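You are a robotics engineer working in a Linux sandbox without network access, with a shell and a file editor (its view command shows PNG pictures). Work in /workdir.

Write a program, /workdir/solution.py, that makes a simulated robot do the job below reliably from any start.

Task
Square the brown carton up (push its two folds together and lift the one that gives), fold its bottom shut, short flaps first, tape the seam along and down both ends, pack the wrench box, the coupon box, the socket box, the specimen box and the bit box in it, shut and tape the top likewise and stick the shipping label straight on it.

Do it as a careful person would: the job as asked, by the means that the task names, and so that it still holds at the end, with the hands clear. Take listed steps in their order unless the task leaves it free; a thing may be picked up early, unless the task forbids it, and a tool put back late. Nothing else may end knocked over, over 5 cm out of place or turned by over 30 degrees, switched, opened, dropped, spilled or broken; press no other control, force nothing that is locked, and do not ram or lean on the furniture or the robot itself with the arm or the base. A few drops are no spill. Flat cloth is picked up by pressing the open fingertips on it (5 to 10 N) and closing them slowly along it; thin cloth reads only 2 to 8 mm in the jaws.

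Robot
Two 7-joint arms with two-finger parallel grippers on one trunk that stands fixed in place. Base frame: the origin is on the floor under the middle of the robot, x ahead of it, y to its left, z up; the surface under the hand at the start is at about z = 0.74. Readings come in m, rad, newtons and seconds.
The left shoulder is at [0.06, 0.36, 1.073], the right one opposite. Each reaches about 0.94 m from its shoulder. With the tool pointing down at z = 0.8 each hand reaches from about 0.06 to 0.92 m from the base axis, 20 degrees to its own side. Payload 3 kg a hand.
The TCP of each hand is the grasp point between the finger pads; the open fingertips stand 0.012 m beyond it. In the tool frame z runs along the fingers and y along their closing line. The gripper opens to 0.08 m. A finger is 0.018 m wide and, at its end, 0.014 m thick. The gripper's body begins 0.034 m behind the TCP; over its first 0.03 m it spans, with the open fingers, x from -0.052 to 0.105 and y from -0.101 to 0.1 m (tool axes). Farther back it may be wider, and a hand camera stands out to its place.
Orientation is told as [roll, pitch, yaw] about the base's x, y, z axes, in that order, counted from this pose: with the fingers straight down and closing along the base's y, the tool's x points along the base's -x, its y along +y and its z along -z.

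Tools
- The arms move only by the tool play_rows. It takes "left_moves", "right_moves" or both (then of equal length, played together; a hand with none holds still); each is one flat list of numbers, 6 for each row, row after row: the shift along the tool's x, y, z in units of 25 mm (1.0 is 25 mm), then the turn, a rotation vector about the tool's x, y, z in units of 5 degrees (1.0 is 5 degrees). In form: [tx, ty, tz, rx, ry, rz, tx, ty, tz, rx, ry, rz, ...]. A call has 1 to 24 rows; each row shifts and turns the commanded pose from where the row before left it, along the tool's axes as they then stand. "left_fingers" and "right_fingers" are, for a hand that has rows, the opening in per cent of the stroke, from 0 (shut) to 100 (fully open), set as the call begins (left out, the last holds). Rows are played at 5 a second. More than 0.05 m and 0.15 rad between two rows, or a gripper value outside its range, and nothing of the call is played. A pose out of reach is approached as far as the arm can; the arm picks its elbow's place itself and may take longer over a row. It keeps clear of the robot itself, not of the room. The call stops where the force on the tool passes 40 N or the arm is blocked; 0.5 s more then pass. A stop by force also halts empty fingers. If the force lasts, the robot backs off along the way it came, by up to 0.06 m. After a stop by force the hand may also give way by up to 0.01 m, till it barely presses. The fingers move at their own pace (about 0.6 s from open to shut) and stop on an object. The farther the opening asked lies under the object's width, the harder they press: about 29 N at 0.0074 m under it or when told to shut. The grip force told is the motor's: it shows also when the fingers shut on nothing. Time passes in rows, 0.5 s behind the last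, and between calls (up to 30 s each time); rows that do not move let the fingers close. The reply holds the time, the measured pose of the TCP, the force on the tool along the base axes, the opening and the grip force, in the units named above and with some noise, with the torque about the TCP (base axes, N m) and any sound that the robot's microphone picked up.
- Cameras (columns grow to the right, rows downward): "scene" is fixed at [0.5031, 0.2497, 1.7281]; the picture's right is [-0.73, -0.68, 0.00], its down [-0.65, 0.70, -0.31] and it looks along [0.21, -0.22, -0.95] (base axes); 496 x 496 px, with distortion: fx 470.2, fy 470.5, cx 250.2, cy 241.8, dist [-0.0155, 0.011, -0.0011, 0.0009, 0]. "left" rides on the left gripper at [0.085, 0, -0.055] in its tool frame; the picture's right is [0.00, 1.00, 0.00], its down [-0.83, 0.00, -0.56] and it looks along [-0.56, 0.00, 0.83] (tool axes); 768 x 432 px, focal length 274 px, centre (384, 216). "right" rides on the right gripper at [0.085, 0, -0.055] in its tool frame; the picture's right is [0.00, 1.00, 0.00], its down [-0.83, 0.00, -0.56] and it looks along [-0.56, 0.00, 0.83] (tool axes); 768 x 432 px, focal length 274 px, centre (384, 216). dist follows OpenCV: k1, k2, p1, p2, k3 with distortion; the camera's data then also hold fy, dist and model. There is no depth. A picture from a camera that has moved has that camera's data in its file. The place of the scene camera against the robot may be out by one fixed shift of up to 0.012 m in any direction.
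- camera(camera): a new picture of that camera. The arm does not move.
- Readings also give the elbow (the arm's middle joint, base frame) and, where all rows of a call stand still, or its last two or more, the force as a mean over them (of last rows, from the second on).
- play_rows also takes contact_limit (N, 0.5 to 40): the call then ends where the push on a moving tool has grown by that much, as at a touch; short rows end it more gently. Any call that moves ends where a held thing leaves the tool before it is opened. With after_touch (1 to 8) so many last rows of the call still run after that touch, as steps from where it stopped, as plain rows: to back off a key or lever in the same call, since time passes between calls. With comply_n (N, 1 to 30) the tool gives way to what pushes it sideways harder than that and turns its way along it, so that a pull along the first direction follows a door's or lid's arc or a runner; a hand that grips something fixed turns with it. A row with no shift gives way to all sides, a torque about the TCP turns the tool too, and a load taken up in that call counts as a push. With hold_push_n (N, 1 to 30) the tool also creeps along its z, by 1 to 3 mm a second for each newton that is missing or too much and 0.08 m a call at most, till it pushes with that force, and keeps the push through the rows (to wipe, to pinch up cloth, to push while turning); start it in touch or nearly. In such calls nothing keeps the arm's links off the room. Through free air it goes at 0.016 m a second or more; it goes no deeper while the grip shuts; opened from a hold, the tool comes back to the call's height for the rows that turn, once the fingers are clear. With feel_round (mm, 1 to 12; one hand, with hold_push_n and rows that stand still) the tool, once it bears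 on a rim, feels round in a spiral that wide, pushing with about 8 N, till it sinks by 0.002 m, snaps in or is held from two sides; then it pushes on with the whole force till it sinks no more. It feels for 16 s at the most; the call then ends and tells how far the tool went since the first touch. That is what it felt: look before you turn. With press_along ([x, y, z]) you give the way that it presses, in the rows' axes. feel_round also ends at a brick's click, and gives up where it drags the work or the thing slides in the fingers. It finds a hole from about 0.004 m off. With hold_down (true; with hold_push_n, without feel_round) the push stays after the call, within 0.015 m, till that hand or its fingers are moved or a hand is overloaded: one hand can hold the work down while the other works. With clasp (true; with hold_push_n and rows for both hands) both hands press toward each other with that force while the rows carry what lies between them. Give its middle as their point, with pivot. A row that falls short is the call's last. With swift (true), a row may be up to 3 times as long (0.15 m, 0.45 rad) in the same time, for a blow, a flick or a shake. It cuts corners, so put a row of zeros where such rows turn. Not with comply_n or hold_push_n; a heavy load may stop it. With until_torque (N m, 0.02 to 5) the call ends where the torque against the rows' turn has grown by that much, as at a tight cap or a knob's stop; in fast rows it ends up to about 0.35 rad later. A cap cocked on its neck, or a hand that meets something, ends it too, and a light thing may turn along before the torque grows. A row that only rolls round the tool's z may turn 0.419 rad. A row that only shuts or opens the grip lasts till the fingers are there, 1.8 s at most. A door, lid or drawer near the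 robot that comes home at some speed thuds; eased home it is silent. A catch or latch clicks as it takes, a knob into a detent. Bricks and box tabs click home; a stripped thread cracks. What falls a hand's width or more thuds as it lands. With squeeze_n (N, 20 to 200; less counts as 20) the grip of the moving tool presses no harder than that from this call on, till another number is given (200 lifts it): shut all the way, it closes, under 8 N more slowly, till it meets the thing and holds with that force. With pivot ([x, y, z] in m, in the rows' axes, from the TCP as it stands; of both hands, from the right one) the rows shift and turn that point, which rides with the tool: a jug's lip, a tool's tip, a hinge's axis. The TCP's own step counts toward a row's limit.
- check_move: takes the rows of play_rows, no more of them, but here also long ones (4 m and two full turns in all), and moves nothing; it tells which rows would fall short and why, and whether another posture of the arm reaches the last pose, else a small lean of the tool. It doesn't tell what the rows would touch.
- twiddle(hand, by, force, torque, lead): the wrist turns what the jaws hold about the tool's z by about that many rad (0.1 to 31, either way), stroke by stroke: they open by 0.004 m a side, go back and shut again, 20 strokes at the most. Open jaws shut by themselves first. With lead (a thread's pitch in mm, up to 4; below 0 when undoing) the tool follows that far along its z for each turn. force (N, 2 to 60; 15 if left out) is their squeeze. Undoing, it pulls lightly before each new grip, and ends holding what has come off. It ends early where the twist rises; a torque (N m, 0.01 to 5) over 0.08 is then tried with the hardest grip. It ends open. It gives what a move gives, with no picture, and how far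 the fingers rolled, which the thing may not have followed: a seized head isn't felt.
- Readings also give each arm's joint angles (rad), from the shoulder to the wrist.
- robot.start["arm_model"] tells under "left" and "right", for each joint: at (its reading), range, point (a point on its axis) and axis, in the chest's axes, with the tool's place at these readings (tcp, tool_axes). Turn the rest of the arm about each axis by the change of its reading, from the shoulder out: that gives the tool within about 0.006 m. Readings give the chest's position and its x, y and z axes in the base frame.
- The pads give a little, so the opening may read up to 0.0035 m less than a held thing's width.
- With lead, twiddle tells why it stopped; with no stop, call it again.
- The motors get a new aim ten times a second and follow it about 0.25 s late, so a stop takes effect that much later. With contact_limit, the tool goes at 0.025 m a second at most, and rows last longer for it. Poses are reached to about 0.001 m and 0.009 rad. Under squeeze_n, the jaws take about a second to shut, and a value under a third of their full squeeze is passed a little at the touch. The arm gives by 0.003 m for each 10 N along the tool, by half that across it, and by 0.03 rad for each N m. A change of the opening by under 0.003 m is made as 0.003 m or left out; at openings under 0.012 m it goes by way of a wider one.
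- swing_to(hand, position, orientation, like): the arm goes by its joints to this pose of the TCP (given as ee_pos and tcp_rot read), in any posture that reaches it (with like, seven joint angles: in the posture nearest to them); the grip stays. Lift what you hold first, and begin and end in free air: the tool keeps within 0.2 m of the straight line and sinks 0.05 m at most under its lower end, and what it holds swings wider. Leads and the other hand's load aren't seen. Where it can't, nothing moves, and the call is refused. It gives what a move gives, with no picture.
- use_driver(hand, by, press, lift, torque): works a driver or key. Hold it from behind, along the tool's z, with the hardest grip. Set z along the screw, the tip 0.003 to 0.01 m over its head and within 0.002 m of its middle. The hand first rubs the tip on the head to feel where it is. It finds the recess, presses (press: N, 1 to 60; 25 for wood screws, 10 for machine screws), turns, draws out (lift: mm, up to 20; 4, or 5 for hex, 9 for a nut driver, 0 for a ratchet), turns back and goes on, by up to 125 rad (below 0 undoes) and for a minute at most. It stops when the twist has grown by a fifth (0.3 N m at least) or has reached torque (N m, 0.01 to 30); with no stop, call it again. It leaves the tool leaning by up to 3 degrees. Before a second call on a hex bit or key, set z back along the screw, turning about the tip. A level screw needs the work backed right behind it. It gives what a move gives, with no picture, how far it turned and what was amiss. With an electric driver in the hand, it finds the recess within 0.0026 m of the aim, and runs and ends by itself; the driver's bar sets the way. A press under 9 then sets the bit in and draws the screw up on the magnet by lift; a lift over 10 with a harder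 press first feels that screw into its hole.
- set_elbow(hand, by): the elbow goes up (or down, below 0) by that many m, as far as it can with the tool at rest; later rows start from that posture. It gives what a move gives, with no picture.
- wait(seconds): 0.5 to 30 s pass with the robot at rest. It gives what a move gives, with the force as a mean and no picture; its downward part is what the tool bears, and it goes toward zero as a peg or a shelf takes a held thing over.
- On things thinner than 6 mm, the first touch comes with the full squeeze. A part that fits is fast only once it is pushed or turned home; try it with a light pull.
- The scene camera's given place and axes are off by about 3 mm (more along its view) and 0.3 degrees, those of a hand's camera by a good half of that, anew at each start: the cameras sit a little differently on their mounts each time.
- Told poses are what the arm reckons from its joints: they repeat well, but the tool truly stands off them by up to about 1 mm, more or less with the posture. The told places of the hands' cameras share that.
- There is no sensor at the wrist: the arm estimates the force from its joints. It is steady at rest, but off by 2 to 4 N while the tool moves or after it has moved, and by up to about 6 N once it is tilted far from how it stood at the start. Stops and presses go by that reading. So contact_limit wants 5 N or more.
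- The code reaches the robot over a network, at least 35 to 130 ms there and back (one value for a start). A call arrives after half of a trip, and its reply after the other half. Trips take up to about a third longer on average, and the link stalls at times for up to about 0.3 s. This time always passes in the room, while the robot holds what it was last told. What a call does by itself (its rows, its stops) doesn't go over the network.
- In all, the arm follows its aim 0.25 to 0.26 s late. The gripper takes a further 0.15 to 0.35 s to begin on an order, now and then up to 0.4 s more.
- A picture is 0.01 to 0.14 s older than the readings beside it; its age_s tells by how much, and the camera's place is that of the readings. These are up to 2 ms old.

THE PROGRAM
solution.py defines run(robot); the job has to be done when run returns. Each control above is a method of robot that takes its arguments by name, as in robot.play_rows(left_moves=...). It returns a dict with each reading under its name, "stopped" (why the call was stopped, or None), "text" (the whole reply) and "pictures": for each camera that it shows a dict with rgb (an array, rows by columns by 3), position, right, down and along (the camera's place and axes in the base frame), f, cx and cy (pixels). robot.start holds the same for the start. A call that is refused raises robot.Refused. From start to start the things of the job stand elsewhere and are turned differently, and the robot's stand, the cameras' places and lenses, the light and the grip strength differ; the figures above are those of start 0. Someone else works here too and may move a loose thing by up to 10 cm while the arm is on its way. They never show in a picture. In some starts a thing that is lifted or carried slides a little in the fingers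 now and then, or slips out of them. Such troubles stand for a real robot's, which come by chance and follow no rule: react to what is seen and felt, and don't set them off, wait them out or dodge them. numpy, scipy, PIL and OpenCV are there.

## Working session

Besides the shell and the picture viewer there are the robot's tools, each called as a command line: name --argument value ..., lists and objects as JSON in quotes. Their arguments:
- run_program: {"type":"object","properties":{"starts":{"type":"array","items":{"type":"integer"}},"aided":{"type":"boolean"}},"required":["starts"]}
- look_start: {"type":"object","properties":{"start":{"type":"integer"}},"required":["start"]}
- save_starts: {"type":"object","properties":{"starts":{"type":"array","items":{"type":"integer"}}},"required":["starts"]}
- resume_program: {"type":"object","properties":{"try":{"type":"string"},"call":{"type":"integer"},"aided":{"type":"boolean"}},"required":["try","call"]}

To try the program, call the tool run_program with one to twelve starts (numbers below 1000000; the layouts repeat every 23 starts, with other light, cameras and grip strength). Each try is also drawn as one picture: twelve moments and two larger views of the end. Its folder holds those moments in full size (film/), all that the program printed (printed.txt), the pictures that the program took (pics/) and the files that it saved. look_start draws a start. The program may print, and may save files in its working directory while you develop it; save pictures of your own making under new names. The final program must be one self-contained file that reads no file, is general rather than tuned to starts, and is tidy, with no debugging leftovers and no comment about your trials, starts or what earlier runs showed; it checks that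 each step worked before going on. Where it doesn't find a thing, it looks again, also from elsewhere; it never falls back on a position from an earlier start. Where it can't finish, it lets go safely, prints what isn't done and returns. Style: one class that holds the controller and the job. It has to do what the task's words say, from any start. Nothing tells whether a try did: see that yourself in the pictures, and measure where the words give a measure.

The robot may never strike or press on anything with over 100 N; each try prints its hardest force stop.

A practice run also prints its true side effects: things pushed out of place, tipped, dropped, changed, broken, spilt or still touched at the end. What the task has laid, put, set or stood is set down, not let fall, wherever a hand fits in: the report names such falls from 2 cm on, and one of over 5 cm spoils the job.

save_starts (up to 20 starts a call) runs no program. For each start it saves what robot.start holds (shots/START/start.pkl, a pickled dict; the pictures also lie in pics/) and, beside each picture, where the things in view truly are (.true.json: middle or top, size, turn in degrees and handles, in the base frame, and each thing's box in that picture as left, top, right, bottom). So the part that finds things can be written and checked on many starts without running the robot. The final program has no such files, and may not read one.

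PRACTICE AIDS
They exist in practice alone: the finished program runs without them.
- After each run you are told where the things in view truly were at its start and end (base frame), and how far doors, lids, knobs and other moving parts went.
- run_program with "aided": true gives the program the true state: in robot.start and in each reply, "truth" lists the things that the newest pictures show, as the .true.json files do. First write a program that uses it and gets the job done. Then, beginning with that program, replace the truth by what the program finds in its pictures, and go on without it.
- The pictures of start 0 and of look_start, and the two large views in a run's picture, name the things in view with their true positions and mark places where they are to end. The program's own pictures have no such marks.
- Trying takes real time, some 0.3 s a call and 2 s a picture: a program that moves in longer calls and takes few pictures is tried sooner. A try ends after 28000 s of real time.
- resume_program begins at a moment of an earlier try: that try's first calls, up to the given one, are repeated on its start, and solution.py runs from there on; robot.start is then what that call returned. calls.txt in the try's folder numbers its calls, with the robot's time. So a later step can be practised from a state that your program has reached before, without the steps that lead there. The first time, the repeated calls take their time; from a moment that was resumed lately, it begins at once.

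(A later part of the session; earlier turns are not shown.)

```bash
cd /workdir && cat src/d_job.py
```

```text
    def work_carton(self, action, height, before, *after):
        """Act till the carton, seen from this height, has the first of the shapes after."""
        def see(views):
            self.carton = goal
            if self.see_carton(views, *after):
                return "done"
            self.carton = start
            return self.see_carton(views, before) and "not done"

        for _ in range(3):
            start = self.carton
            if not self.attempt(action):
                for hand in HANDS:
                    self.withdraw(hand)
            goal = self.carton
            self.flank(height)
            if self.search("the carton", HANDS, see) == "done":
                return
        raise RuntimeError(f"{action.__name__} leaves the carton as it was")

    # Squaring the carton up

    def at_fold(self, hand, y, z):
        """The pose in which the inner edge of the fingertips is at (y, z) of the flat carton."""
        pose = self.leaning(7) @ shift(FINGER_HALF, 0, -TIP)
        return shift(0, y, z) @ (pose if hand == LEFT else mirror(pose))

    def squaring_place(self):
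        """Where the flat carton leaves the hands room at both folds."""
        things = self.clutter()
        sheet = [((-HALF_TUBE, RIGHT_FOLD, 0), (HALF_TUBE, LEFT_FOLD, 1))]
        hands = (self.at_fold(LEFT, LEFT_FOLD + 0.014, 0.742),
                 self.at_fold(RIGHT, RIGHT_FOLD - 0.014, 0.748))
        room_now = min(room(self.carton, sheet, things), 0.01)

        def cost(frame):
            x, y = frame[:2, 3]
            at_folds = min(self.hand_room(frame @ hand, 0.04, things) for hand in hands)
            on_the_way = min(room(between(self.carton, frame, part), sheet, things)
                             for part in (0.3, 0.6, 1))
            return (np.hypot(x - 0.68, y + 0.02) + 0.001 * abs(yaw_of(frame))
                    + 10 * max(0.015 - at_folds, 0) + 5 * max(room_now - on_the_way, 0))

        best = min((place(x, y, yaw_of(self.carton) * part) for part in (0, 0.5, 1)
                    for x in np.arange(0.62, 0.73, 0.02) for y in np.arange(-0.06, 0.05, 0.02)),
                   key=cost)
        return best if cost(best) < cost(self.carton) - 0.025 else None

    def drag_flat(self, goal):
        things = self.clutter()
        options = [shift(x, y, 0.7615) @ CAMERA_BEHIND for x in (0, -0.035) for y in (-0.2, -0.18)]
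        grips = {LEFT: shift(0, 0.05, 0.7595) @ CAMERA_BEHIND,
                 RIGHT: max(options, key=lambda grip: min(
                     self.hand_room(self.carton @ grip, 0.04, things), 0.015))}

        def follow(frames, **options):
            self.move({hand: [frame @ grips[hand] for frame in frames] for hand in HANDS}, **options)

        follow([shift(-0.03, 0, 0.16) @ self.carton], fingers=OPEN, settle=2)
        self.find_carton(flat_shape())
        follow([shift(z=0.02) @ self.carton], fingers=0.04)
        follow([self.carton], step=0.008, settle=1)
        follow([between(self.carton, goal, part / 4) for part in (1, 2, 3, 4)], step=0.01, settle=2)
        self.spread(0.01, 0.03)
        self.spread(0.07, 0.15)
        self.carton = goal

    def raise_walls(self):
        """Push the folds together, lift the right one and bend the walls past square."""
        def folds(pairs, **options):
            self.move({hand: [self.carton @ self.at_fold(hand, *pair[i]) for pair in pairs]
                       for i, hand in enumerate(HANDS)}, **options)

        def corner(angle, crease, rise):
            sin, cos = sin_cos(angle)
            return crease - 2 * HALF_W * cos, 0.7425 + 2 * HALF_W * sin + rise

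        def left_crease(angle):
            """The rising left wall meets the hand's body, which shoves the carton aside."""
            sin, cos = sin_cos(angle)
            return LEFT_FOLD + min(-BOARD * sin, -0.0337 - (BOARD - 0.0612 * cos) / sin)

        left, right = LEFT_FOLD, RIGHT_FOLD
        folds([((left + 0.012, 0.83), (right - 0.014, 0.83))], fingers=OPEN, settle=2)
        self.find_carton(flat_shape())
        folds([((left + 0.012, 0.79), (right - 0.014, 0.79))], fingers=0.04)
        folds([((left + 0.012, 0.75), (right - 0.014, 0.754))], step=0.015, settle=1)
        folds([((left + 0.012, 0.7437), (right - 0.014, 0.748))], step=0.002, settle=1)
        folds([((left - 0.005, 0.7437), (right + 0.006, 0.748))], step=0.005, settle=2)
        folds([((left - 0.006, 0.7437), (right + 0.008, 0.758)),
               ((left - 0.007, 0.7437), (right + 0.013, 0.773))], step=0.003, settle=2)
        folds([((left, 0.7437), corner(angle, left_crease(angle) - 2 * HALF_L + 0.005,
                                      np.interp(angle, (65, 88), (0, -0.003))))
               for angle in sweep(9, 95, 3)], settle=1)
        self.go(LEFT, self.carton @ self.at_fold(LEFT, left + 0.014, 0.755), step=0.005)
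        self.go(LEFT, self.carton @ self.at_fold(LEFT, left + 0.11, 0.9))
        self.carton = self.carton @ shift(0, left_crease(95) + 0.005 - left)

        def bend(angles, rises):
            poses = [self.at_fold(RIGHT, *corner(angle, -HALF_L, np.interp(angle, *rises)))
                     for angle in angles]
            self.go(RIGHT, *(self.carton @ pose for pose in poses))

        bend(sweep(95, 135, 2), ((95, 135), (-0.003, 0.001)))
        self.wait(7)
        bend(sweep(135, 90, 3), ((90, 110, 135), (0.012, 0.005, 0.003)))
        self.go_by(RIGHT, 0, 0, 0.03, step=0.008)
        self.spread(0.05, 0.08)

    def open_tube(self):
        goal = self.squaring_place()
        if goal is not None:
            self.drag_flat(goal)
        self.raise_walls()

    def square_up(self):
        self.work_carton(self.open_tube, 1.05, flat_shape(), *map(lying_shape, (0, -12, 12)))

    # Turning the carton over between both hands

    def turn_over(self, half, grip, lift, angles, tilts, goal):
        """Clasp the walls at grip, turn the carton about y and set it down with the grip at goal."""
        def clasp(frame, out, part):
            angle = angles[0] + (angles[1] - angles[0]) * part
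            tilt = np.interp(part, *tilts)
            edge = np.copysign(FINGER_HALF, tilt)
            pose = (turn(Y, angle) @ shift(0, half + out, edge) @ self.leaning(90 - tilt)
                    @ shift(edge, 0, -TIP))
            return frame @ pose, frame @ mirror(pose)

        def follow(steps, **options):
            self.move(dict(zip(HANDS, zip(*(clasp(*step) for step in steps)))), **options)

        def at_height(frame, z):
            return shift(z=z - frame[2, 3]) @ frame

        squeeze = -0.004
        follow([(at_height(grip, 0.99), 0.06, 0)], fingers=0.05)
        follow([(grip, 0.025, 0), (grip, 0.006, 0)])
        follow([(grip, squeeze, 0)], step=0.003, settle=2)
        follow([(at_height(grip, lift), squeeze, 0)], step=0.02, settle=1)
        parts = np.linspace(0, 1, int(abs(angles[1] - angles[0]) / 6.6) + 1)[1:]
        follow([(at_height(between(grip, goal, part), lift), squeeze, part) for part in parts],
               swing=8.4, settle=2)
        follow([(shift(z=0.01) @ goal, squeeze, 1)], step=0.02, settle=1)
        follow([(shift(z=-0.002) @ goal, squeeze, 1)], step=0.004, settle=2)
        follow([(goal, 0.006, 1)], step=0.005)
        follow([(shift(z=0.02) @ goal, 0.026, 1), (at_height(goal, 1.0), 0.05, 1)])

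    def stand_up(self):
        """Stand the carton on its top flaps, its length across the table."""
        goal = place(0.665, -0.06, 0)
        self.turn_over(OUTER_L, self.carton @ shift(0.005, 0, 0.838), 0.915, (-35, 55),
                       ((0, 1), (47, 47)), goal @ shift(0.025, 0, 0.86))
        self.carton = goal @ turn(Z, 90)

    def flip(self):
        tilts = ((0, 0.22, 0.39, 0.56, 0.72, 0.89, 1), (-40, -30, -20, -10, 10, 35, 47))
        self.go_both(self.carton, [shift(-0.03, 0.26, 1.03) @ CAMERA_BEHIND])
        self.turn_over(OUTER_W, self.carton @ shift(z=0.836), 0.91, (180, 0), tilts,
                       WORKPLACE @ shift(z=0.8195))
        self.carton = WORKPLACE

    def turn_upright(self):
        taped = taped_shape(BOTTOM_FACE)
        self.work_carton(self.flip, 1.05, taped, carton_shape(TOP_FACE, 0, 0), taped)

    # The bottom

    def fold_bottom_short_flaps(self):
        hand = turn(X, -30) @ CAMERA_BEHIND
        tips = [(0, -OPEN / 2 - offset, TIP) for offset in (0, FINGER_THICK)]
        hinge = np.array([0, HALF_L, BOTTOM_FACE - 2 * BOARD])

        def pose(angle, press, radius=None):
            radius = radius or np.interp(angle, (0, 60, 90, 130), (0.055, 0.045, 0.04, 0.034))
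            return self.on_flap(hinge, Y, angle, radius, hand, tips, press)

        frame = self.carton @ turn(Z, -90)
        self.spread(0.06, 0)
        self.go_both(frame, [pose(0, -0.06, 0.14), pose(0, -0.03, 0.1), pose(0, -0.01)], fingers=OPEN)
        self.go_both(frame, [pose(angle, 0.002) for angle in sweep(0, 160)])
        self.wait(10)
        self.go_both(frame, [pose(angle, -0.001) for angle in sweep(160, 70)])
        self.spread(0.07, 0.12)

    def carry_round(self):
        """Carry the carton round by a long flap till its length points away from the robot."""
        pinch = shift(0, -HALF_W - BOARD / 2, 0.97) @ CAMERA_BEHIND
        start = self.carton
        self.move({LEFT: [shift(0.65, 0.27, 1.08) @ CAMERA_OUTSIDE],
                   RIGHT: [shift(z=0.08) @ start @ pinch]}, fingers=0.04)
        self.go(RIGHT, start @ pinch)
        self.set_fingers(RIGHT, 0)
        self.go_by(RIGHT, 0, 0, 0.02, step=0.01)
        self.go(RIGHT, *(shift(z=0.02) @ between(start, WORKPLACE, part) @ pinch
                         for part in np.linspace(0, 1, 14)))
        self.go(RIGHT, WORKPLACE @ pinch, step=0.007, settle=2)

    def turn_lengthwise(self):
        for _ in range(4):
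            self.attempt(self.carry_round)
            self.carton = place(*self.told[RIGHT][:2, 3], yaw_of(self.told[RIGHT]) % 360 - 180)
            self.carton = self.carton @ shift(0, HALF_W + BOARD / 2)
            self.set_fingers(RIGHT, 0.04)
            self.go_by(RIGHT, 0, 0, 0.08)
            self.go_by(RIGHT, 0, -0.08, 0.04)
            self.flank(1.1)
            self.find_carton(carton_shape(BOTTOM_FACE, 92, 0))
            if near(self.carton, WORKPLACE, 0.015, 7):
                return
        raise RuntimeError("could not turn the carton lengthwise")

    def fold_bottom_long_flaps(self):
        def pose(angle, press, radius=0.06):
            return self.on_long_flap(BOTTOM_FACE, angle, radius, 40, press)

        self.go_both(self.carton, [pose(0, -0.05, 0.13), pose(0, -0.01)], fingers=OPEN)
        self.go_both(self.carton, [pose(angle, 0.001 + angle * 2e-5) for angle in sweep(0, 90)])
        self.wait(10)
        self.go_both(self.carton, [pose(angle, -0.002) for angle in sweep(90, 40)])
        self.spread(0.1, 0.08)

    def hold_shut(self, face):
        """Press both long flaps down with the left hand astride the seam."""
        astride = self.carton @ shift(-0.065, 0, face + 0.009) @ turn(Y, -16) @ CAMERA_BEHIND
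        self.go_by(RIGHT, 0, -0.14, 0)
        self.go(LEFT, shift(z=0.09) @ astride, fingers=0.05)
        self.go(LEFT, astride, step=0.012, settle=2)

    def shut_bottom(self):
        """Fold the bottom flaps and leave the left hand holding the long ones down."""
        def shapes(shorts, longs):
            return [carton_shape(BOTTOM_FACE, *angles) for angles in itertools.product(shorts, longs)]

        standing, short_in = shapes((0, 92), [0])
        self.work_carton(self.stand_up, 1.1, lying_shape(0), standing)
        self.work_carton(self.fold_bottom_short_flaps, 1.1, standing,
                         *shapes((92, (92, 0), (0, 92)), [0]))
        self.turn_lengthwise()
        self.work_carton(self.fold_bottom_long_flaps, 1.08, short_in,
                         *shapes([92], (52, (52, 0), (0, 52))))
        self.hold_shut(BOTTOM_FACE)

    # Taping

    def find_gun(self):
        """Place the gun from close by, following it if it lies elsewhere now."""
        for _ in range(3):
            expected = self.gun
            self.go(RIGHT, *(self.reachable(RIGHT, shift(x, 0, z) @ self.gun @ GUN_GRIP)
                             for x, z in ((0, 0.2), (-0.03, 0.11))), fingers=OPEN, settle=2)
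            self.search("the tape gun", [RIGHT], self.see_gun)
            if near(self.gun, expected, 0.04, 15):
                return

    def has_gun(self):
        return self.gap(RIGHT) > HANDLE_WIDTH / 2 and self.reading["right_grasp_force"] > 8

    def grip_handle(self, grip):
        self.go(RIGHT, shift(z=0.05) @ grip, fingers=0.06)
        self.go(RIGHT, grip, step=0.02, settle=1, contact_limit=10)
        self.set_fingers(RIGHT, 0)
        if not self.holds(RIGHT, HANDLE_WIDTH):
            self.set_fingers(RIGHT, 0.06)
            raise RuntimeError("the fingers missed the gun's handle")

    def take_gun(self):
        """Pick the gun up; return how its handle looked in the fingers before the lift."""
        grip = self.gun @ GUN_GRIP
        self.grip_handle(grip)
        marks = handle_marks(self.look(RIGHT))
        self.go(RIGHT, *(shift(z=z) @ grip for z in (0.005, 0.015, 0.03, 0.05, 0.075, 0.1)), GUN_LEVEL)
        return marks

    def fetch_gun(self, face):
        """Bring the gun over the carton's far end, checking that it sits as taken."""
        self.gun_home = self.gun
        self.find_gun()
        self.gun_home = self.gun
        marks = self.take_gun()
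        self.go(RIGHT, self.gun_pose(0.64, -0.3, face + 0.06, 0),
                self.carton @ self.gun_pose(GUN_END - 0.03, -0.14, face + 0.05, -3),
                self.carton @ self.gun_pose(GUN_END + 0.014, 0, face + 0.03, -6), settle=2)
        if np.any(np.abs(handle_marks(self.look(RIGHT)) - marks) > (6, 14)):
            raise RuntimeError("the gun has slid in the fingers")

    def leave_seam(self):
        """Bring the right hand, if it is on its side for taping, off the carton and level."""
        hand = self.told[RIGHT]
        if hand[2, 2] > -0.6:
            if hand[1, 3] > -0.26:
                away = 0.02 * np.sign(hand[0, 3] - self.carton[0, 3])
                self.go(RIGHT, *(self.reachable(RIGHT, shift(away, y, z) @ hand)
                                 for y, z in ((0, 0.02), (-0.2, 0.08))),
                        self.gun_pose(0.62, -0.3, 0.95, -10))
            self.go(RIGHT, GUN_LEVEL)

    def lay_gun_down(self):
        grip = self.gun_home @ GUN_GRIP
        self.leave_seam()
        self.go(RIGHT, *(shift(z=z) @ grip for z in (0.1, 0.07, 0.045, 0.025, 0.012)))
        self.touch(RIGHT, shift(z=-0.001) @ grip)
        self.set_fingers(RIGHT, 0.06)
        self.go(RIGHT, shift(z=0.06) @ grip)
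        self.gun = self.gun_home
        self.find_gun()
        self.go(RIGHT, self.reachable(RIGHT, shift(z=0.2) @ grip))
        if near(self.gun, self.gun_home, 0.04, 20):
            self.gun_home = None

    def poking(self, points):
        """Poses of the right hand with its tips at the points, turned and leant to have room."""
< truncated lines 315-574 >
...r quarter, lean, slack, offset in itertools.product(
                range(4), range(-30, 31, 5), (0.018, 0.01), (0, -0.015, 0.015)):
            across, along = (length, width) if quarter % 2 else (width, length)
            pose = (frame @ turn(Z, 90 * quarter) @ shift(offset, 0, TABLE + height - 0.012)
                    @ turn(Y, lean) @ aim(-Z, X) @ shift(z=-TIP))
            camera_side = (yaw_of(frame) + 90 * quarter + 90) % 360 - 90
            if (across < 0.064 and 0 <= camera_side <= 235
                    and 0.012 < abs(BOXES[name][2][0]) - offset < 0.051
                    and apply(pose, (0.11, 0, -0.046))[2] > TABLE + 0.012
                    and self.within_reach(LEFT, shift(z=0.05) @ pose)
                    and self.within_reach(LEFT, pose)):
                free = self.hand_room(pose, across + slack, things)
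                merit = min(free, 0.008) + 0.3 * slack - 0.0001 * abs(lean) - 0.2 * abs(offset)
                dip = (along / 2 + abs(offset)) * sin_cos(abs(lean))[0]
                grasps.append({"merit": merit, "free": free, "pose": pose, "width": across,
                               "opening": across + slack, "offset": offset, "dip": dip})
        if not grasps:
            raise RuntimeError(f"the {name} box is out of reach")
        return max(grasps, key=lambda grasp: grasp["merit"])

    def find_box(self, name):
        """Place the named box and the others that are in view."""
        def see(views):
            for other in self.boxes:
                top = self.box_top(other)
                if other != name and len(sample(views[0], views[0]["free"], top)) > 0.9 * len(top):
                    self.see_box(views, other)
            return self.see_box(views, name)

        self.search(f"the {name} box", [LEFT], see)

    def hover(self, name):
        pose = self.plan_grasp(name)["pose"]
        self.go(LEFT, *(self.reachable(LEFT, shift(z=z) @ pose) for z in (0.13, 0.1)),
                fingers=OPEN, settle=2)
        self.find_box(name)

    def grip_box(self, name, grasp):
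        self.go(LEFT, self.reachable(LEFT, shift(z=0.07) @ grasp["pose"]),
                shift(z=0.035) @ grasp["pose"], fingers=grasp["opening"], settle=2)
        self.go(LEFT, grasp["pose"], step=0.01, settle=1, contact_limit=10)
        self.set_fingers(LEFT, 0)
        if not self.holds(LEFT, grasp["width"]):
            raise RuntimeError(f"the fingers missed the {name} box")
        self.go_by(LEFT, 0, 0, 0.05, step=0.015)

    def set_box_down(self, grasp, pose):
        self.go(LEFT, shift(z=0.05) @ pose, shift(z=0.012) @ pose)
        self.go(LEFT, pose, step=0.004, settle=1)
        self.set_fingers(LEFT, grasp["opening"])
        self.go(LEFT, shift(z=0.05) @ pose, self.reachable(LEFT, shift(z=0.12) @ pose))

    def make_room(self, name):
        """Move the neighbour that is most in the way of a box to a free spot."""
        def gain(other):
            if other == name:
                return self.plan_grasp(name)["free"] + 0.002
            return min(self.plan_grasp(name, other)["free"], self.plan_grasp(other)["free"])

        neighbour = max(self.boxes, key=gain)
        if neighbour == name:
            return
        self.hover(neighbour)
        grasp, things = self.plan_grasp(neighbour), self.obstacles(neighbour)
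        frame, size = self.boxes[neighbour]
        block = [(np.negative(size) / 2, (size[0] / 2, size[1] / 2, 1))]
        steps = [shift(x - frame[0, 3], y - frame[1, 3])
                 for x in np.arange(0.63, 0.82, 0.02) for y in np.arange(0.22, 0.37, 0.02)]
        step = max(steps, key=lambda step: min(room(step @ frame, block, things),
                                               self.hand_room(step @ grasp["pose"], OPEN, things)))
        self.grip_box(neighbour, grasp)
        self.set_box_down(grasp, step @ grasp["pose"])
        self.boxes[neighbour] = step @ frame, size
        self.hover(name)

    def lower_into_carton(self, name, grasp):
        """Bring the box as far down as the hand fits in."""
        x, side, floor = BOXES[name][2]
        under = self.boxes[name][1][2] + grasp["dip"]
        y = side * (HALF_W - grasp["width"] / 2 - 0.028)
        spot = self.carton @ shift(x, y) @ aim(-Z, -np.sign(x) * X) @ shift(grasp["offset"])
        carry, release = max(0.9, 0.868 + under), max(0.807, floor + under + 0.003)
        self.go(LEFT, self.reachable(LEFT, shift(z=0.08) @ self.told[LEFT]), shift(z=carry) @ BESIDE,
                shift(0, 0.21, carry) @ spot, shift(z=carry) @ spot, settle=1)
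        self.go(LEFT, shift(z=release + 0.02) @ spot, step=0.025)
        self.go(LEFT, shift(z=release) @ spot, step=0.005, settle=1)
        if not self.holds(LEFT, grasp["width"]):
            raise RuntimeError(f"the {name} box is not in the fingers")

    def leave_carton(self):
        """Take the left hand up out of the carton and over to the boxes."""
        self.go_by(LEFT, 0, 0, max(0.92 - self.told[LEFT][2, 3], 0))
        self.go_by(LEFT, 0, max(0.16 - self.told[LEFT][1, 3], 0), 0)
        self.go(LEFT, shift(z=0.92) @ BESIDE)

    def pack_box(self, name):
        self.hover(name)
        if self.plan_grasp(name)["free"] < 0.003:
            self.make_room(name)
        grasp = self.plan_grasp(name)
        self.grip_box(name, grasp)
        if self.attempt(self.lower_into_carton, name, grasp):
            self.set_fingers(LEFT, grasp["width"] + 0.008)
            del self.boxes[name]
        elif self.holds(LEFT, grasp["width"]):
            self.leave_carton()
            self.set_box_down(grasp, grasp["pose"])

    def lies_in_carton(self, name):
        """Look down into the carton for the colour of a box."""
        self.go(LEFT, shift(z=1.0) @ BESIDE, self.carton @ shift(0, -0.02, 1.0) @ self.leaning(-15),
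                fingers=OPEN, settle=2)
        view = self.look(LEFT)
        inside = patch(self.carton, (-0.1, 0.1), (-0.07, 0.07), 0.78)
        self.go(LEFT, shift(z=1.0) @ BESIDE)
        return np.count_nonzero(sample(view, likeness(view, BOXES[name][1]), inside) > 90) > 10

    def pack(self):
        self.work_carton(self.splay_long_flaps, 1.03,
                         carton_shape(TOP_FACE, 0, 0),
                         *(carton_shape(TOP_FACE, 0, long) for long in (-86, (-86, 0), (0, -86))))
        self.go_by(RIGHT, -0.05, -0.16, 0)
        self.go_by(LEFT, 0, 0.12, -0.04)
        for name in BOXES:
            for _ in range(5):
                if not self.attempt(self.pack_box, name):
                    self.withdraw(LEFT)
                self.leave_carton()
                if name not in self.boxes:
                    break
                self.go(LEFT, OVERLOOK, fingers=OPEN, settle=2)
                if not self.attempt(self.find_box, name) and self.lies_in_carton(name):
                    del self.boxes[name]
                    break
            else:
                raise RuntimeError(f"could not pack the {name} box")
        self.go_by(LEFT, 0, 0, 0.1)

    # The top

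    def shut_top(self):
        """Fold the short flaps, then the long ones, and leave the left hand holding both down."""
        def short(end, angle, radius, press=0.0):
            tips = [(0, end * (OPEN / 2 + offset), TIP) for offset in (0, FINGER_THICK)]
            hinge = np.array([end * HALF_L, 0.035, TOP_FACE - 2 * BOARD])
            pose = self.on_flap(hinge, end * X, angle, radius, CAMERA_OUTSIDE, tips, press)
            return self.carton @ pose

        def right_long(angle, radius, tilt, press=0.0):
            pose = self.on_long_flap(TOP_FACE, angle, radius, tilt, press)
            return self.carton @ shift(0.07) @ mirror(pose)

        def left_long(angle, radius, tilt, press=0.0):
            hand = turn(X, -tilt) @ turn(Y, -18) @ CAMERA_BEHIND
            tips = [(x, 0.03, TIP) for x in (-FINGER_HALF, FINGER_HALF)]
            hinge = np.array([-0.07, HALF_W, TOP_FACE - BOARD])
            return self.carton @ self.on_flap(hinge, Y, angle, radius, hand, tips, press)

        self.flank(1.03)
        self.find_carton(carton_shape(TOP_FACE, 0, -86))
        steady = self.carton @ mirror(shift(0, 0.083, TOP_FACE - 0.0085) @ self.leaning(25)
                                      @ shift(-FINGER_HALF, 0, -TIP))
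        self.go(RIGHT, shift(z=0.06) @ steady, shift(z=0.015) @ steady, fingers=0.016)
        self.go(RIGHT, steady, step=0.004, settle=1)
        self.go(LEFT, short(-1, 0, 0.11, -0.01), short(-1, 0, 0.05, -0.01), fingers=OPEN)
        self.go(LEFT, *(short(-1, angle, np.interp(angle, (0, 90, 122), (0.05, 0.038, 0.046)))
                        for angle in sweep(0, 123)))
        self.wait(10)
        self.go(LEFT, *(short(-1, angle, 0.04) for angle in sweep(120, 60, 10)),
                short(-1, 0, 0.11), short(1, 0, 0.11, -0.01), short(1, 0, 0.06, -0.01))
        self.go(LEFT, *(short(1, angle, 0.06 - 0.002 * angle / 90, 0.002 * angle / 90)
                        for angle in sweep(0, 90, 5)), step=0.01, settle=1)

        self.go_by(RIGHT, 0, -0.03, 0.04)
        self.go_by(RIGHT, 0, -0.09, 0)
        self.go(RIGHT, right_long(-75, 0.11, 38), fingers=0.025)
        self.go(RIGHT, right_long(-94, 0.095, 38), right_long(-97, 0.066, 38), step=0.015)
        self.go(RIGHT, *(right_long(angle, np.interp(angle, (-90, 0, 90), (0.063, 0.055, 0.048)),
                                    np.interp(angle, (-80, -55, 30), (38, 48, 40)),
                                    0.004 * max(angle, 0) / 90)
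                         for angle in sweep(-97, 90, 7.5)), settle=1)

        self.go_by(LEFT, 0, 0, 0.04, step=0.015)
        self.go_by(LEFT, 0, 0.16, 0.04)
        self.go(LEFT, left_long(-90, 0.115, 45, -0.05), fingers=0.06)
        self.go(LEFT, left_long(-103, 0.11, 45), left_long(-103, 0.06, 45), step=0.015)
        self.go(LEFT, *(left_long(angle, np.interp(angle, (-100, 0, 90), (0.06, 0.052, 0.045)),
                                  np.interp(angle, (-60, 70), (45, 0)), 0.004 * max(angle, 0) / 90)
                        for angle in sweep(-103, 90, 7.5)), left_long(90, 0.045, 0, 0.007), settle=1)
        self.go_by(RIGHT, 0, -0.01, 0.03)
        self.go_by(RIGHT, 0, -0.12, 0.08)

    # The label

    def take_label(self):
        """Pinch the label's free end and peel it off the feeder.

        The lower finger swings the end up about the feeder's edge. The hand draws back as it
        closes, so that the finger follows that arc and does not shove the label in.
        """
        def pinch(depth):
            hinge = self.label @ shift(LABEL_FREE - LABEL_HALF[0], 0, LABEL_HEIGHT)
            return hinge @ LABEL_PINCH @ shift(z=depth)

        self.go(RIGHT, self.reachable(RIGHT, shift(-0.05, 0.03, 0.1) @ pinch(-0.015)),
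                fingers=OPEN, settle=2)
        self.search("the label", [RIGHT], self.see_label)
        self.go(RIGHT, pinch(-0.05), fingers=0.068)
        self.go(RIGHT, pinch(-0.004), step=0.01, settle=1, contact_limit=10)
        for angle in (54, 45, 36, 27, 19, 11, 0):
            sin, cos = sin_cos(angle)
            self.go(RIGHT, pinch(LABEL_DEPTH + 0.003 * sin - LABEL_FREE * cos), step=0.002, settle=1,
                    fingers=2 * LABEL_FREE * sin)
        self.wait(1)
        self.go_by(RIGHT, 0.008, 0, 0.06, step=0.01)
        self.go_by(RIGHT, -0.04, 0, 0.08, settle=2)
        if self.see_label([self.look(RIGHT)]):
            raise RuntimeError("the label is still on the feeder")

    def lay_label(self, spot):
        """Touch the label's far end down, press the rest after it and lever the finger off its glue."""
        def laying(angle):
            sin, cos = sin_cos(angle)
            reach = 2 * LABEL_HALF[0] - LABEL_DEPTH - np.interp(angle, (9, 50), (0.005, 0))
            return spot @ shift(LABEL_HALF[0] - reach * cos, 0, reach * sin) @ LABEL_PINCH

        first = laying(LABEL_PITCH + 5)
        self.go(RIGHT, shift(z=0.05) @ first, fingers=0, settle=3)
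        self.go(RIGHT, shift(z=0.004) @ first, step=0.012)
        self.go(RIGHT, *map(laying, sweep(LABEL_PITCH + 5, 20, 10)), step=0.005, settle=1)
        self.touch(RIGHT, laying(3))
        self.go_by(RIGHT, 0, 0, -0.003, step=0.002, settle=10)
        self.go_by(RIGHT, 0.004, 0, 0.004, fingers=0.014, settle=4)
        self.go(RIGHT, spot @ shift(-0.07, 0, 0.025) @ LABEL_PINCH, step=0.003)
        self.go_by(RIGHT, 0, 0, 0.05, settle=2)

    def see_laid_label(self, views):
        frame, matches = fit(label_shape(TOP_FACE - 0.002), views, self.carton, 0.06, 30,
                             [(label_shape(TOP_FACE - 0.002, 0.002), WHITE)])
        if np.all(matches > (0.2, 0.3)):
            self.label = frame
            return True
        return False

    def stick_label(self):
        self.go_by(LEFT, 0, 0.15, 0)
        for _ in range(3):
            if self.attempt(self.take_label):
                break
            self.withdraw(RIGHT)
        else:
            raise RuntimeError("could not take the label")
        for _ in range(5):
            self.attempt(self.lay_label, self.carton @ shift(0, 0.037, TOP_FACE - 0.0015))
            if self.attempt(self.search, "the label on the carton", [RIGHT], self.see_laid_label):
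                break
        else:
            raise RuntimeError("the label does not stay on the carton")
        for x in (0.035, 0, -0.035):
            dab = self.label @ shift(x, 0, TOP_FACE + TIP) @ turn(Y, -10) @ CAMERA_BEHIND
            self.go(RIGHT, shift(z=0.02) @ dab, fingers=0.02)
            self.go(RIGHT, shift(z=-0.004) @ dab, step=0.005, settle=3)
            self.go(RIGHT, shift(z=0.02) @ dab)
        self.go_by(RIGHT, 0, -0.1, 0.12)
        self.flank(1.0)
        self.find_carton(taped_shape(TOP_FACE))
        self.search("the label on the carton", HANDS, self.see_laid_label)
        if not near(self.label, self.carton, 0.06, 5):
            raise RuntimeError("the label is askew")

    # The job

    def do_job(self):
        steps = [("find the things", self.survey),
                 ("square the carton up", self.square_up),
                 ("shut the bottom", self.shut_bottom),
                 ("tape the bottom", self.tape_seam, BOTTOM_FACE),
                 ("turn the carton upright", self.turn_upright),
                 ("pack the boxes", self.pack),
                 ("shut the top", self.shut_top),
                 ("tape the top", self.tape_seam, TOP_FACE),
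                 ("stick the label on", self.stick_label)]
        while steps and self.attempt(*steps[0][1:]):
            del steps[0]
        if self.has_gun():
            self.attempt(self.put_gun_back)
        for hand in HANDS:
            self.attempt(self.withdraw, hand)
        undone = [what for what, *_ in steps]
        if self.gun_home is not None:
            undone.append("put the tape gun back")
        print("Not done: " + ", ".join(undone) if undone else "The job is done.")


def run(robot):
    Packer(robot).do_job()
```

```bash
cd /workdir && sed -n 312,580p src/d_job.py
```

```text
    def poking(self, points):
        """Poses of the right hand with its tips at the points, turned and leant to have room."""
        things = np.vstack([patch(self.label, (-0.05, 0.092), (-0.06, 0.06), LABEL_HEIGHT),
                            patch(self.told[LEFT], (-0.08, 0.12), (-0.15, 0.15), -0.07),
                            *(patch(self.carton, (-OUTER_L, OUTER_L), (-OUTER_W, OUTER_W), z)
                              for z in (0.86, BOTTOM_FACE))])
        options = []
        for ahead, inward, yaw in itertools.product((0, 15, 30, 45), (0, 15, 30), range(-60, 151, 30)):
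            hand = turn(X, inward) @ turn(Y, -ahead) @ turn(Z, yaw) @ CAMERA_BEHIND @ shift(z=-TIP)
            poses = [shift(*point) @ hand for point in points]
            if all(self.within_reach(RIGHT, pose) for pose in poses):
                free = min(0.05, *(self.hand_room(pose, 0, things) for pose in poses))
                options.append((free - 0.0003 * np.hypot(ahead, inward) - 0.00002 * abs(yaw), poses))
        if not options:
            raise RuntimeError("the tape gun is out of reach")
        return max(options, key=lambda option: option[0])[1]

    def turn_toward(self, pose, above, height=1.12, **options):
        """Bring the right hand that far above the pose, turning it the way that its wrist can."""
        start, end = ((yaw_of(hand) - 50) % 360 - 130 for hand in (self.told[RIGHT], pose))
        self.go(RIGHT, *(shift(0.6, -0.44, height) @ turn(Z, yaw) @ CAMERA_BEHIND
                         for yaw in np.linspace(start, end, 3)), **options)
        self.go(RIGHT, self.reachable(RIGHT, shift(z=above) @ pose), settle=2, **options)

    def tip_gun(self, rest):
        """Push over a gun that stands on edge, toward its plate."""
        spot = (ROLL_AT[0], 0.092) if rest == UPRIGHT else (0, 0)
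        top = apply(self.gun, (*spot, GUN_HEIGHT))
        way = -self.gun[:3, 2] * (1, 1, 0)
        start, end = self.poking([top - 0.055 * way, top + 0.04 * way])
        self.turn_toward(start, 0.18, fingers=0)
        self.go(RIGHT, start, contact_limit=10)
        self.go(RIGHT, end, step=0.008, settle=5)

    def drag_gun(self, frame):
        """Press on the roll and draw the gun round the carton into the clear."""
        corners = [self.carton @ shift(x, y) for x, y in ((0.13, -0.145), (0, -0.22))]
        spots = [frame, *(spot for spot in corners if spot[1, 3] < frame[1, 3]), IN_THE_CLEAR]
        poses = self.poking([apply(spot, (0, 0, ROLL_TOP)) for spot in spots])
        self.turn_toward(poses[0], 0.22, fingers=0.02)
        self.go(RIGHT, shift(z=0.025) @ poses[0], contact_limit=10)
        if not self.touch(RIGHT, shift(z=-0.01) @ poses[0]):
            raise RuntimeError("the fingers missed the tape gun")
        sunk = shift(z=self.told[RIGHT][2, 3] - poses[0][2, 3] - 0.004)
        self.go(RIGHT, *(sunk @ pose for pose in poses), step=0.012, settle=2)

    def handle_grip(self, x, yaw):
        """The hand pointing down at the handle, turned by that much against the gun."""
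        spot = apply(self.gun, (x, HANDLE_Y, GUN_HEIGHT))
        return shift(*spot) @ turn(Z, yaw_of(self.gun) + yaw) @ CAMERA_BEHIND

    def turn_gun(self, rest):
        """Lift the gun and lay it down again with its handle toward the robot."""
        grip = self.handle_grip(-0.202 if rest == PLATE_UP else -0.18,
                                0 if -100 < yaw_of(self.gun) < 130 else 180)
        goal = IN_THE_CLEAR @ GUN_RESTS[rest] @ np.linalg.inv(self.gun) @ grip
        self.turn_toward(grip, 0.2, fingers=0.06)
        self.grip_handle(grip)
        self.go_by(RIGHT, 0, 0, 0.15, step=0.02)
        self.turn_toward(goal, 0.05, height=0.92, step=0.02)
        self.touch(RIGHT, shift(z=-0.001) @ goal)
        self.set_fingers(RIGHT, 0.06)

    def swing_gun(self):
        """Hang the gun loosely by its handle's end, turn it round and lay it on its plate."""
        def laying(angle):
            sin, cos = sin_cos(angle)
            spot = shift(ROLLER - length * sin, HANDLE_Y, TABLE + length * cos + 0.03 * sin)
            return IN_THE_CLEAR @ GUN_RESTS[PLATE_DOWN] @ spot @ turn(Y, -20) @ aim(-Z, X)

        length = ROLLER - HANDLE_ENDS[0] - 0.014
        grip = self.handle_grip(ROLLER - length, 0)
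        self.turn_toward(grip, 0.2, fingers=0.06)
        self.grip_handle(grip)
        self.set_fingers(RIGHT, self.gap(RIGHT) - 0.002)
        self.go(RIGHT, shift(0.15, 0, 0.34) @ grip, step=0.015, settle=5)
        self.turn_toward(laying(5), 0.04, step=0.02)
        self.go(RIGHT, *map(laying, sweep(5, 90, 4)), step=0.012, settle=2)
        self.set_fingers(RIGHT, 0.06)

    def find_fallen_gun(self):
        for lookout in LOOKOUTS:
            self.turn_toward(lookout, 0, fingers=OPEN)
            view = self.look(RIGHT)
            roll, match = find_roll([view])
            if match > 0.2:
                above = shift(z=1.02) @ place(roll[0, 3], min(roll[1, 3] - 0.1, -0.3), 50)
                self.go(RIGHT, self.reachable(RIGHT, above @ CAMERA_BEHIND), settle=2)
                found = self.see_fallen_gun([view, self.look(RIGHT)])
                if found:
                    return found
        raise RuntimeError("the tape gun is not to be seen")

    def recover_gun(self):
        """Look for a fallen gun and take the next step toward holding it again."""
        self.leave_seam()
        frame, rest = self.find_fallen_gun()
        handy = (self.gun_home, IN_THE_CLEAR @ GUN_RESTS[PLATE_DOWN])
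        if any(near(self.gun, spot, 0.08, 30) for spot in handy):
            self.find_gun()
            self.take_gun()
        elif rest in (UPRIGHT, UPSIDE_DOWN):
            self.tip_gun(rest)
        elif not near(frame, IN_THE_CLEAR, 0.07, 180):
            self.drag_gun(frame)
        elif rest == PLATE_UP and abs(yaw_of(frame)) < 30:
            self.swing_gun()
        else:
            self.turn_gun(rest)

    def put_gun_back(self):
        """Lay the gun where it was taken, getting it back first if it has fallen."""
        for _ in range(8):
            if not self.has_gun():
                self.withdraw(RIGHT)
                self.attempt(self.recover_gun)
            if self.has_gun():
                self.attempt(self.lay_gun_down)
            if self.gun_home is None:
                return
        self.withdraw(RIGHT)
        raise RuntimeError("could not put the tape gun back")

    @staticmethod
    def gun_pose(x, y, z, lean, longer=0.0):
        """The hand that holds the gun upright with its roller at this point."""
        gun = shift(x, y, z) @ turn(Y, lean) @ aim(-Y, -Z)
        return gun @ shift(-longer, 0, -GUN_HEIGHT) @ GUN_GRIP

    def is_taped(self, face):
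        """Tell whether tape, more orange than the card, lies along the seam and down both ends."""
        def shows_tape(view, frame, side):
            tape, card = (sample(view, view["colours"], patch(frame, (-0.006, 0.006), ys, 0))
                          for ys in (np.sort([0.002 * side, 0.012 * side]),
                                     np.sort([0.04 * side, 0.06 * side])))
            tints = [np.median(colours @ (0, 1, -1)) for colours in (tape, card) if len(colours)]
            return len(tints) < 2 or tints[0] - tints[1] > 0.13

        self.flank(face + 0.14)
        views = self.find_carton(taped_shape(face))
        spots = [(view, shift(x, 0, face), side)
                 for view, side in zip(views, (1, -1)) for x in np.linspace(-0.09, 0.09, 5)]
        self.move({
            LEFT: [self.carton @ shift(-0.13, 0.1, face + 0.1) @ turn(Z, 45) @ CAMERA_OUTSIDE],
            RIGHT: [self.carton @ shift(0.12, -0.11, face + 0.07) @ turn(Z, -135) @ CAMERA_OUTSIDE],
        }, settle=2)
        for hand, yaw in ((LEFT, 180), (RIGHT, 0)):
            end = turn(Z, yaw) @ shift(OUTER_L, 0, face - 0.025) @ turn(Y, 90)
            spots.append((self.look(hand), end, -1))
        self.flank(face + 0.14)
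        return all(shows_tape(view, self.carton @ spot, side) for view, spot, side in spots)

    def roll(self, face, points, step=0.006):
        """Lead the roller through points (x, z, lean) of the seam; return how far the arm gives."""
        self.go(RIGHT, *(self.carton @ self.gun_pose(x, 0, face + z, lean, self.gun_longer)
                         for x, z, lean in points), step=step, swing=3, settle=2)
        return difference(self.told[RIGHT], self.pose(RIGHT))[0]

    def feel(self, face, point, inward):
        """Press the roller in at a point till the arm gives; return the depth and the give."""
        def press(depth):
            return self.roll(face, [point + depth * inward[[0, 2, 1]]], 0.004) @ inward

        free = press(-0.005)
        for depth in (0.002, 0.005, 0.008, 0.011):
            give = free - press(depth)
            if give > 0.0017:
                break
        return depth, give

    def start_strip(self, face):
        """Roll tape up the far end and onto the seam.

        The gun twists in the fingers if the roller catches on an edge, so it goes round the
        edges with clearance, and how far the roller stands out is felt on the top. On a wall
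        the grip yields as well, so the hand closes in all the way to keep the roller pressed.
        """
        self.fetch_gun(face)
        self.gun_longer = 0.0
        self.roll(face, [(GUN_END + 0.014, -0.062, -3)], 0.025)
        self.roll(face, [(GUN_END - 0.007, -0.062, 0)])
        self.roll(face, [(GUN_END - 0.015, 0, 0), (GUN_END - 0.015, ROLLER + 0.002, 0)], 0.004)
        depth, give = self.feel(face, (OUTER_L - 0.008, ROLLER, 0), -Z)
        if give < 0.001:
            raise RuntimeError("the gun's roller does not meet the carton")
        self.gun_longer = give - depth
        self.roll(face, [(OUTER_L - 0.012, ON_TOP, 0), (OUTER_L - 0.06, ON_TOP, 0)])
        if self.gap(RIGHT) > HANDLE_WIDTH + 0.005:
            raise RuntimeError("the gun has twisted in the fingers")

    def finish_strip(self, face):
        """With the left hand beside the seam, roll on and down the near end, and tear off."""
        hold = self.carton @ self.on_long_flap(face, 90, 0.025, 45, 0.006)
        self.go_by(LEFT, 0, 0, 0.03)
        self.go(LEFT, self.carton @ shift(-0.06, 0.14, face + 0.08) @ turn(Z, 45) @ CAMERA_OUTSIDE)
        self.go(LEFT, shift(0, 0.03, 0.03) @ hold, shift(z=0.01) @ hold, fingers=OPEN)
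        self.go(LEFT, hold, step=0.005, settle=1)
        self.roll(face, [(0, ON_TOP, -5), (-0.055, ON_TOP, -20), (-HALF_L, ON_TOP, -35)])
        self.roll(face, [(0.003 - GUN_END, ROLLER - 0.004, -45), (-0.003 - GUN_END, 0.002, -55),
                         (-0.005 - GUN_END, -0.008, -65)], 0.004)
        depth, _ = self.feel(face, (-GUN_END, -0.012, -65), X)
        wall = depth - GUN_END
        self.roll(face, [(wall + 0.001, -0.03, -65), (wall + 0.002, -0.065, -65)])
        tearing = [(-GUN_END - 0.012 * k, 0.002 * k - 0.065, 5 * k - 65) for k in range(1, 10)]
        self.roll(face, tearing, 0.012)

    def press_again(self, hold):
        """Renew the left hand's press on the flaps, which a stop lets off."""
        self.go_by(LEFT, 0, 0, 0.012, settle=3)
        self.told[LEFT] = self.pose(LEFT)
        self.go(LEFT, hold, step=0.005, settle=2)

    def tape_seam(self, face):
        """Tape the seam that the left hand holds shut; lay another strip if one falls short."""
        for _ in range(5):
            self.go(RIGHT, self.carton @ shift(0.04, -0.2, face + 0.1) @ mirror(CAMERA_OUTSIDE),
                    fingers=OPEN, settle=2)
            self.search("the carton held shut", HANDS, lambda views: self.see_carton(
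                views, carton_shape(face, 90, 90), span=0.02), movers=[RIGHT])
            hold = self.told[LEFT]
            if self.gun_home is not None or not self.attempt(self.start_strip, face):
                self.put_gun_back()
                self.press_again(hold)
                continue
            self.attempt(self.finish_strip, face)
            self.go_by(LEFT, 0, 0, 0.02)
            self.go_by(LEFT, 0, 0.1, 0.08)
            self.attempt(self.put_gun_back)
            if self.is_taped(face):
                return
            self.hold_shut(face)
        raise RuntimeError("the tape does not cover the seam and both ends")

    # Packing

    def splay_long_flaps(self):
        def pose(angle, radius, tilt, press):
            return self.on_long_flap(TOP_FACE, angle, radius, tilt, press, inside=True)

        self.go_both(self.carton, [pose(0, 0.11, 15, -0.01)], fingers=0.05, settle=1)
        self.go_both(self.carton, [pose(0, 0.07, 15, -0.01), pose(0, 0.055, 15, -0.004)], step=0.015)
        self.go_both(self.carton, [pose(-angle, 0.055 + angle / 14000, 15 + angle / 9, 0.002)
                                   for angle in sweep(0, 140, 7.5)])
        self.wait(10)
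        self.go_both(self.carton, [pose(-angle, 0.045, 25, -0.002) for angle in sweep(140, 70, 10)])
        self.spread(0.03, 0.1)

    def obstacles(self, *without):
        """Points on what stands round the boxes."""
        return np.vstack([
            self.clutter(*without),
            patch(self.carton, (-HALF_L, HALF_L), (HALF_W, HALF_W + FLAP), TOP_FACE),
            *(patch(self.carton, (x, x), (-HALF_W, HALF_W), z)
              for x in (-OUTER_L, OUTER_L) for z in np.arange(0.76, 0.92, 0.01))])

    def plan_grasp(self, name, *ignored):
        """The grasp of a box that leaves the hand the most room, here and in the carton."""
        frame, (length, width, height) = self.boxes[name]
        things = self.obstacles(name, *ignored)
        things = things[np.hypot(*(things[:, :2] - frame[:2, 3]).T) < 0.2]
        grasps = []
        for quarter, lean, slack, offset in itertools.product(
                range(4), range(-30, 31, 5), (0.018, 0.01), (0, -0.015, 0.015)):
            across, along = (length, width) if quarter % 2 else (width, length)
            pose = (frame @ turn(Z, 90 * quarter) @ shift(offset, 0, TABLE + height - 0.012)
                    @ turn(Y, lean) @ aim(-Z, X) @ shift(z=-TIP))
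            camera_side = (yaw_of(frame) + 90 * quarter + 90) % 360 - 90
            if (across < 0.064 and 0 <= camera_side <= 235
```

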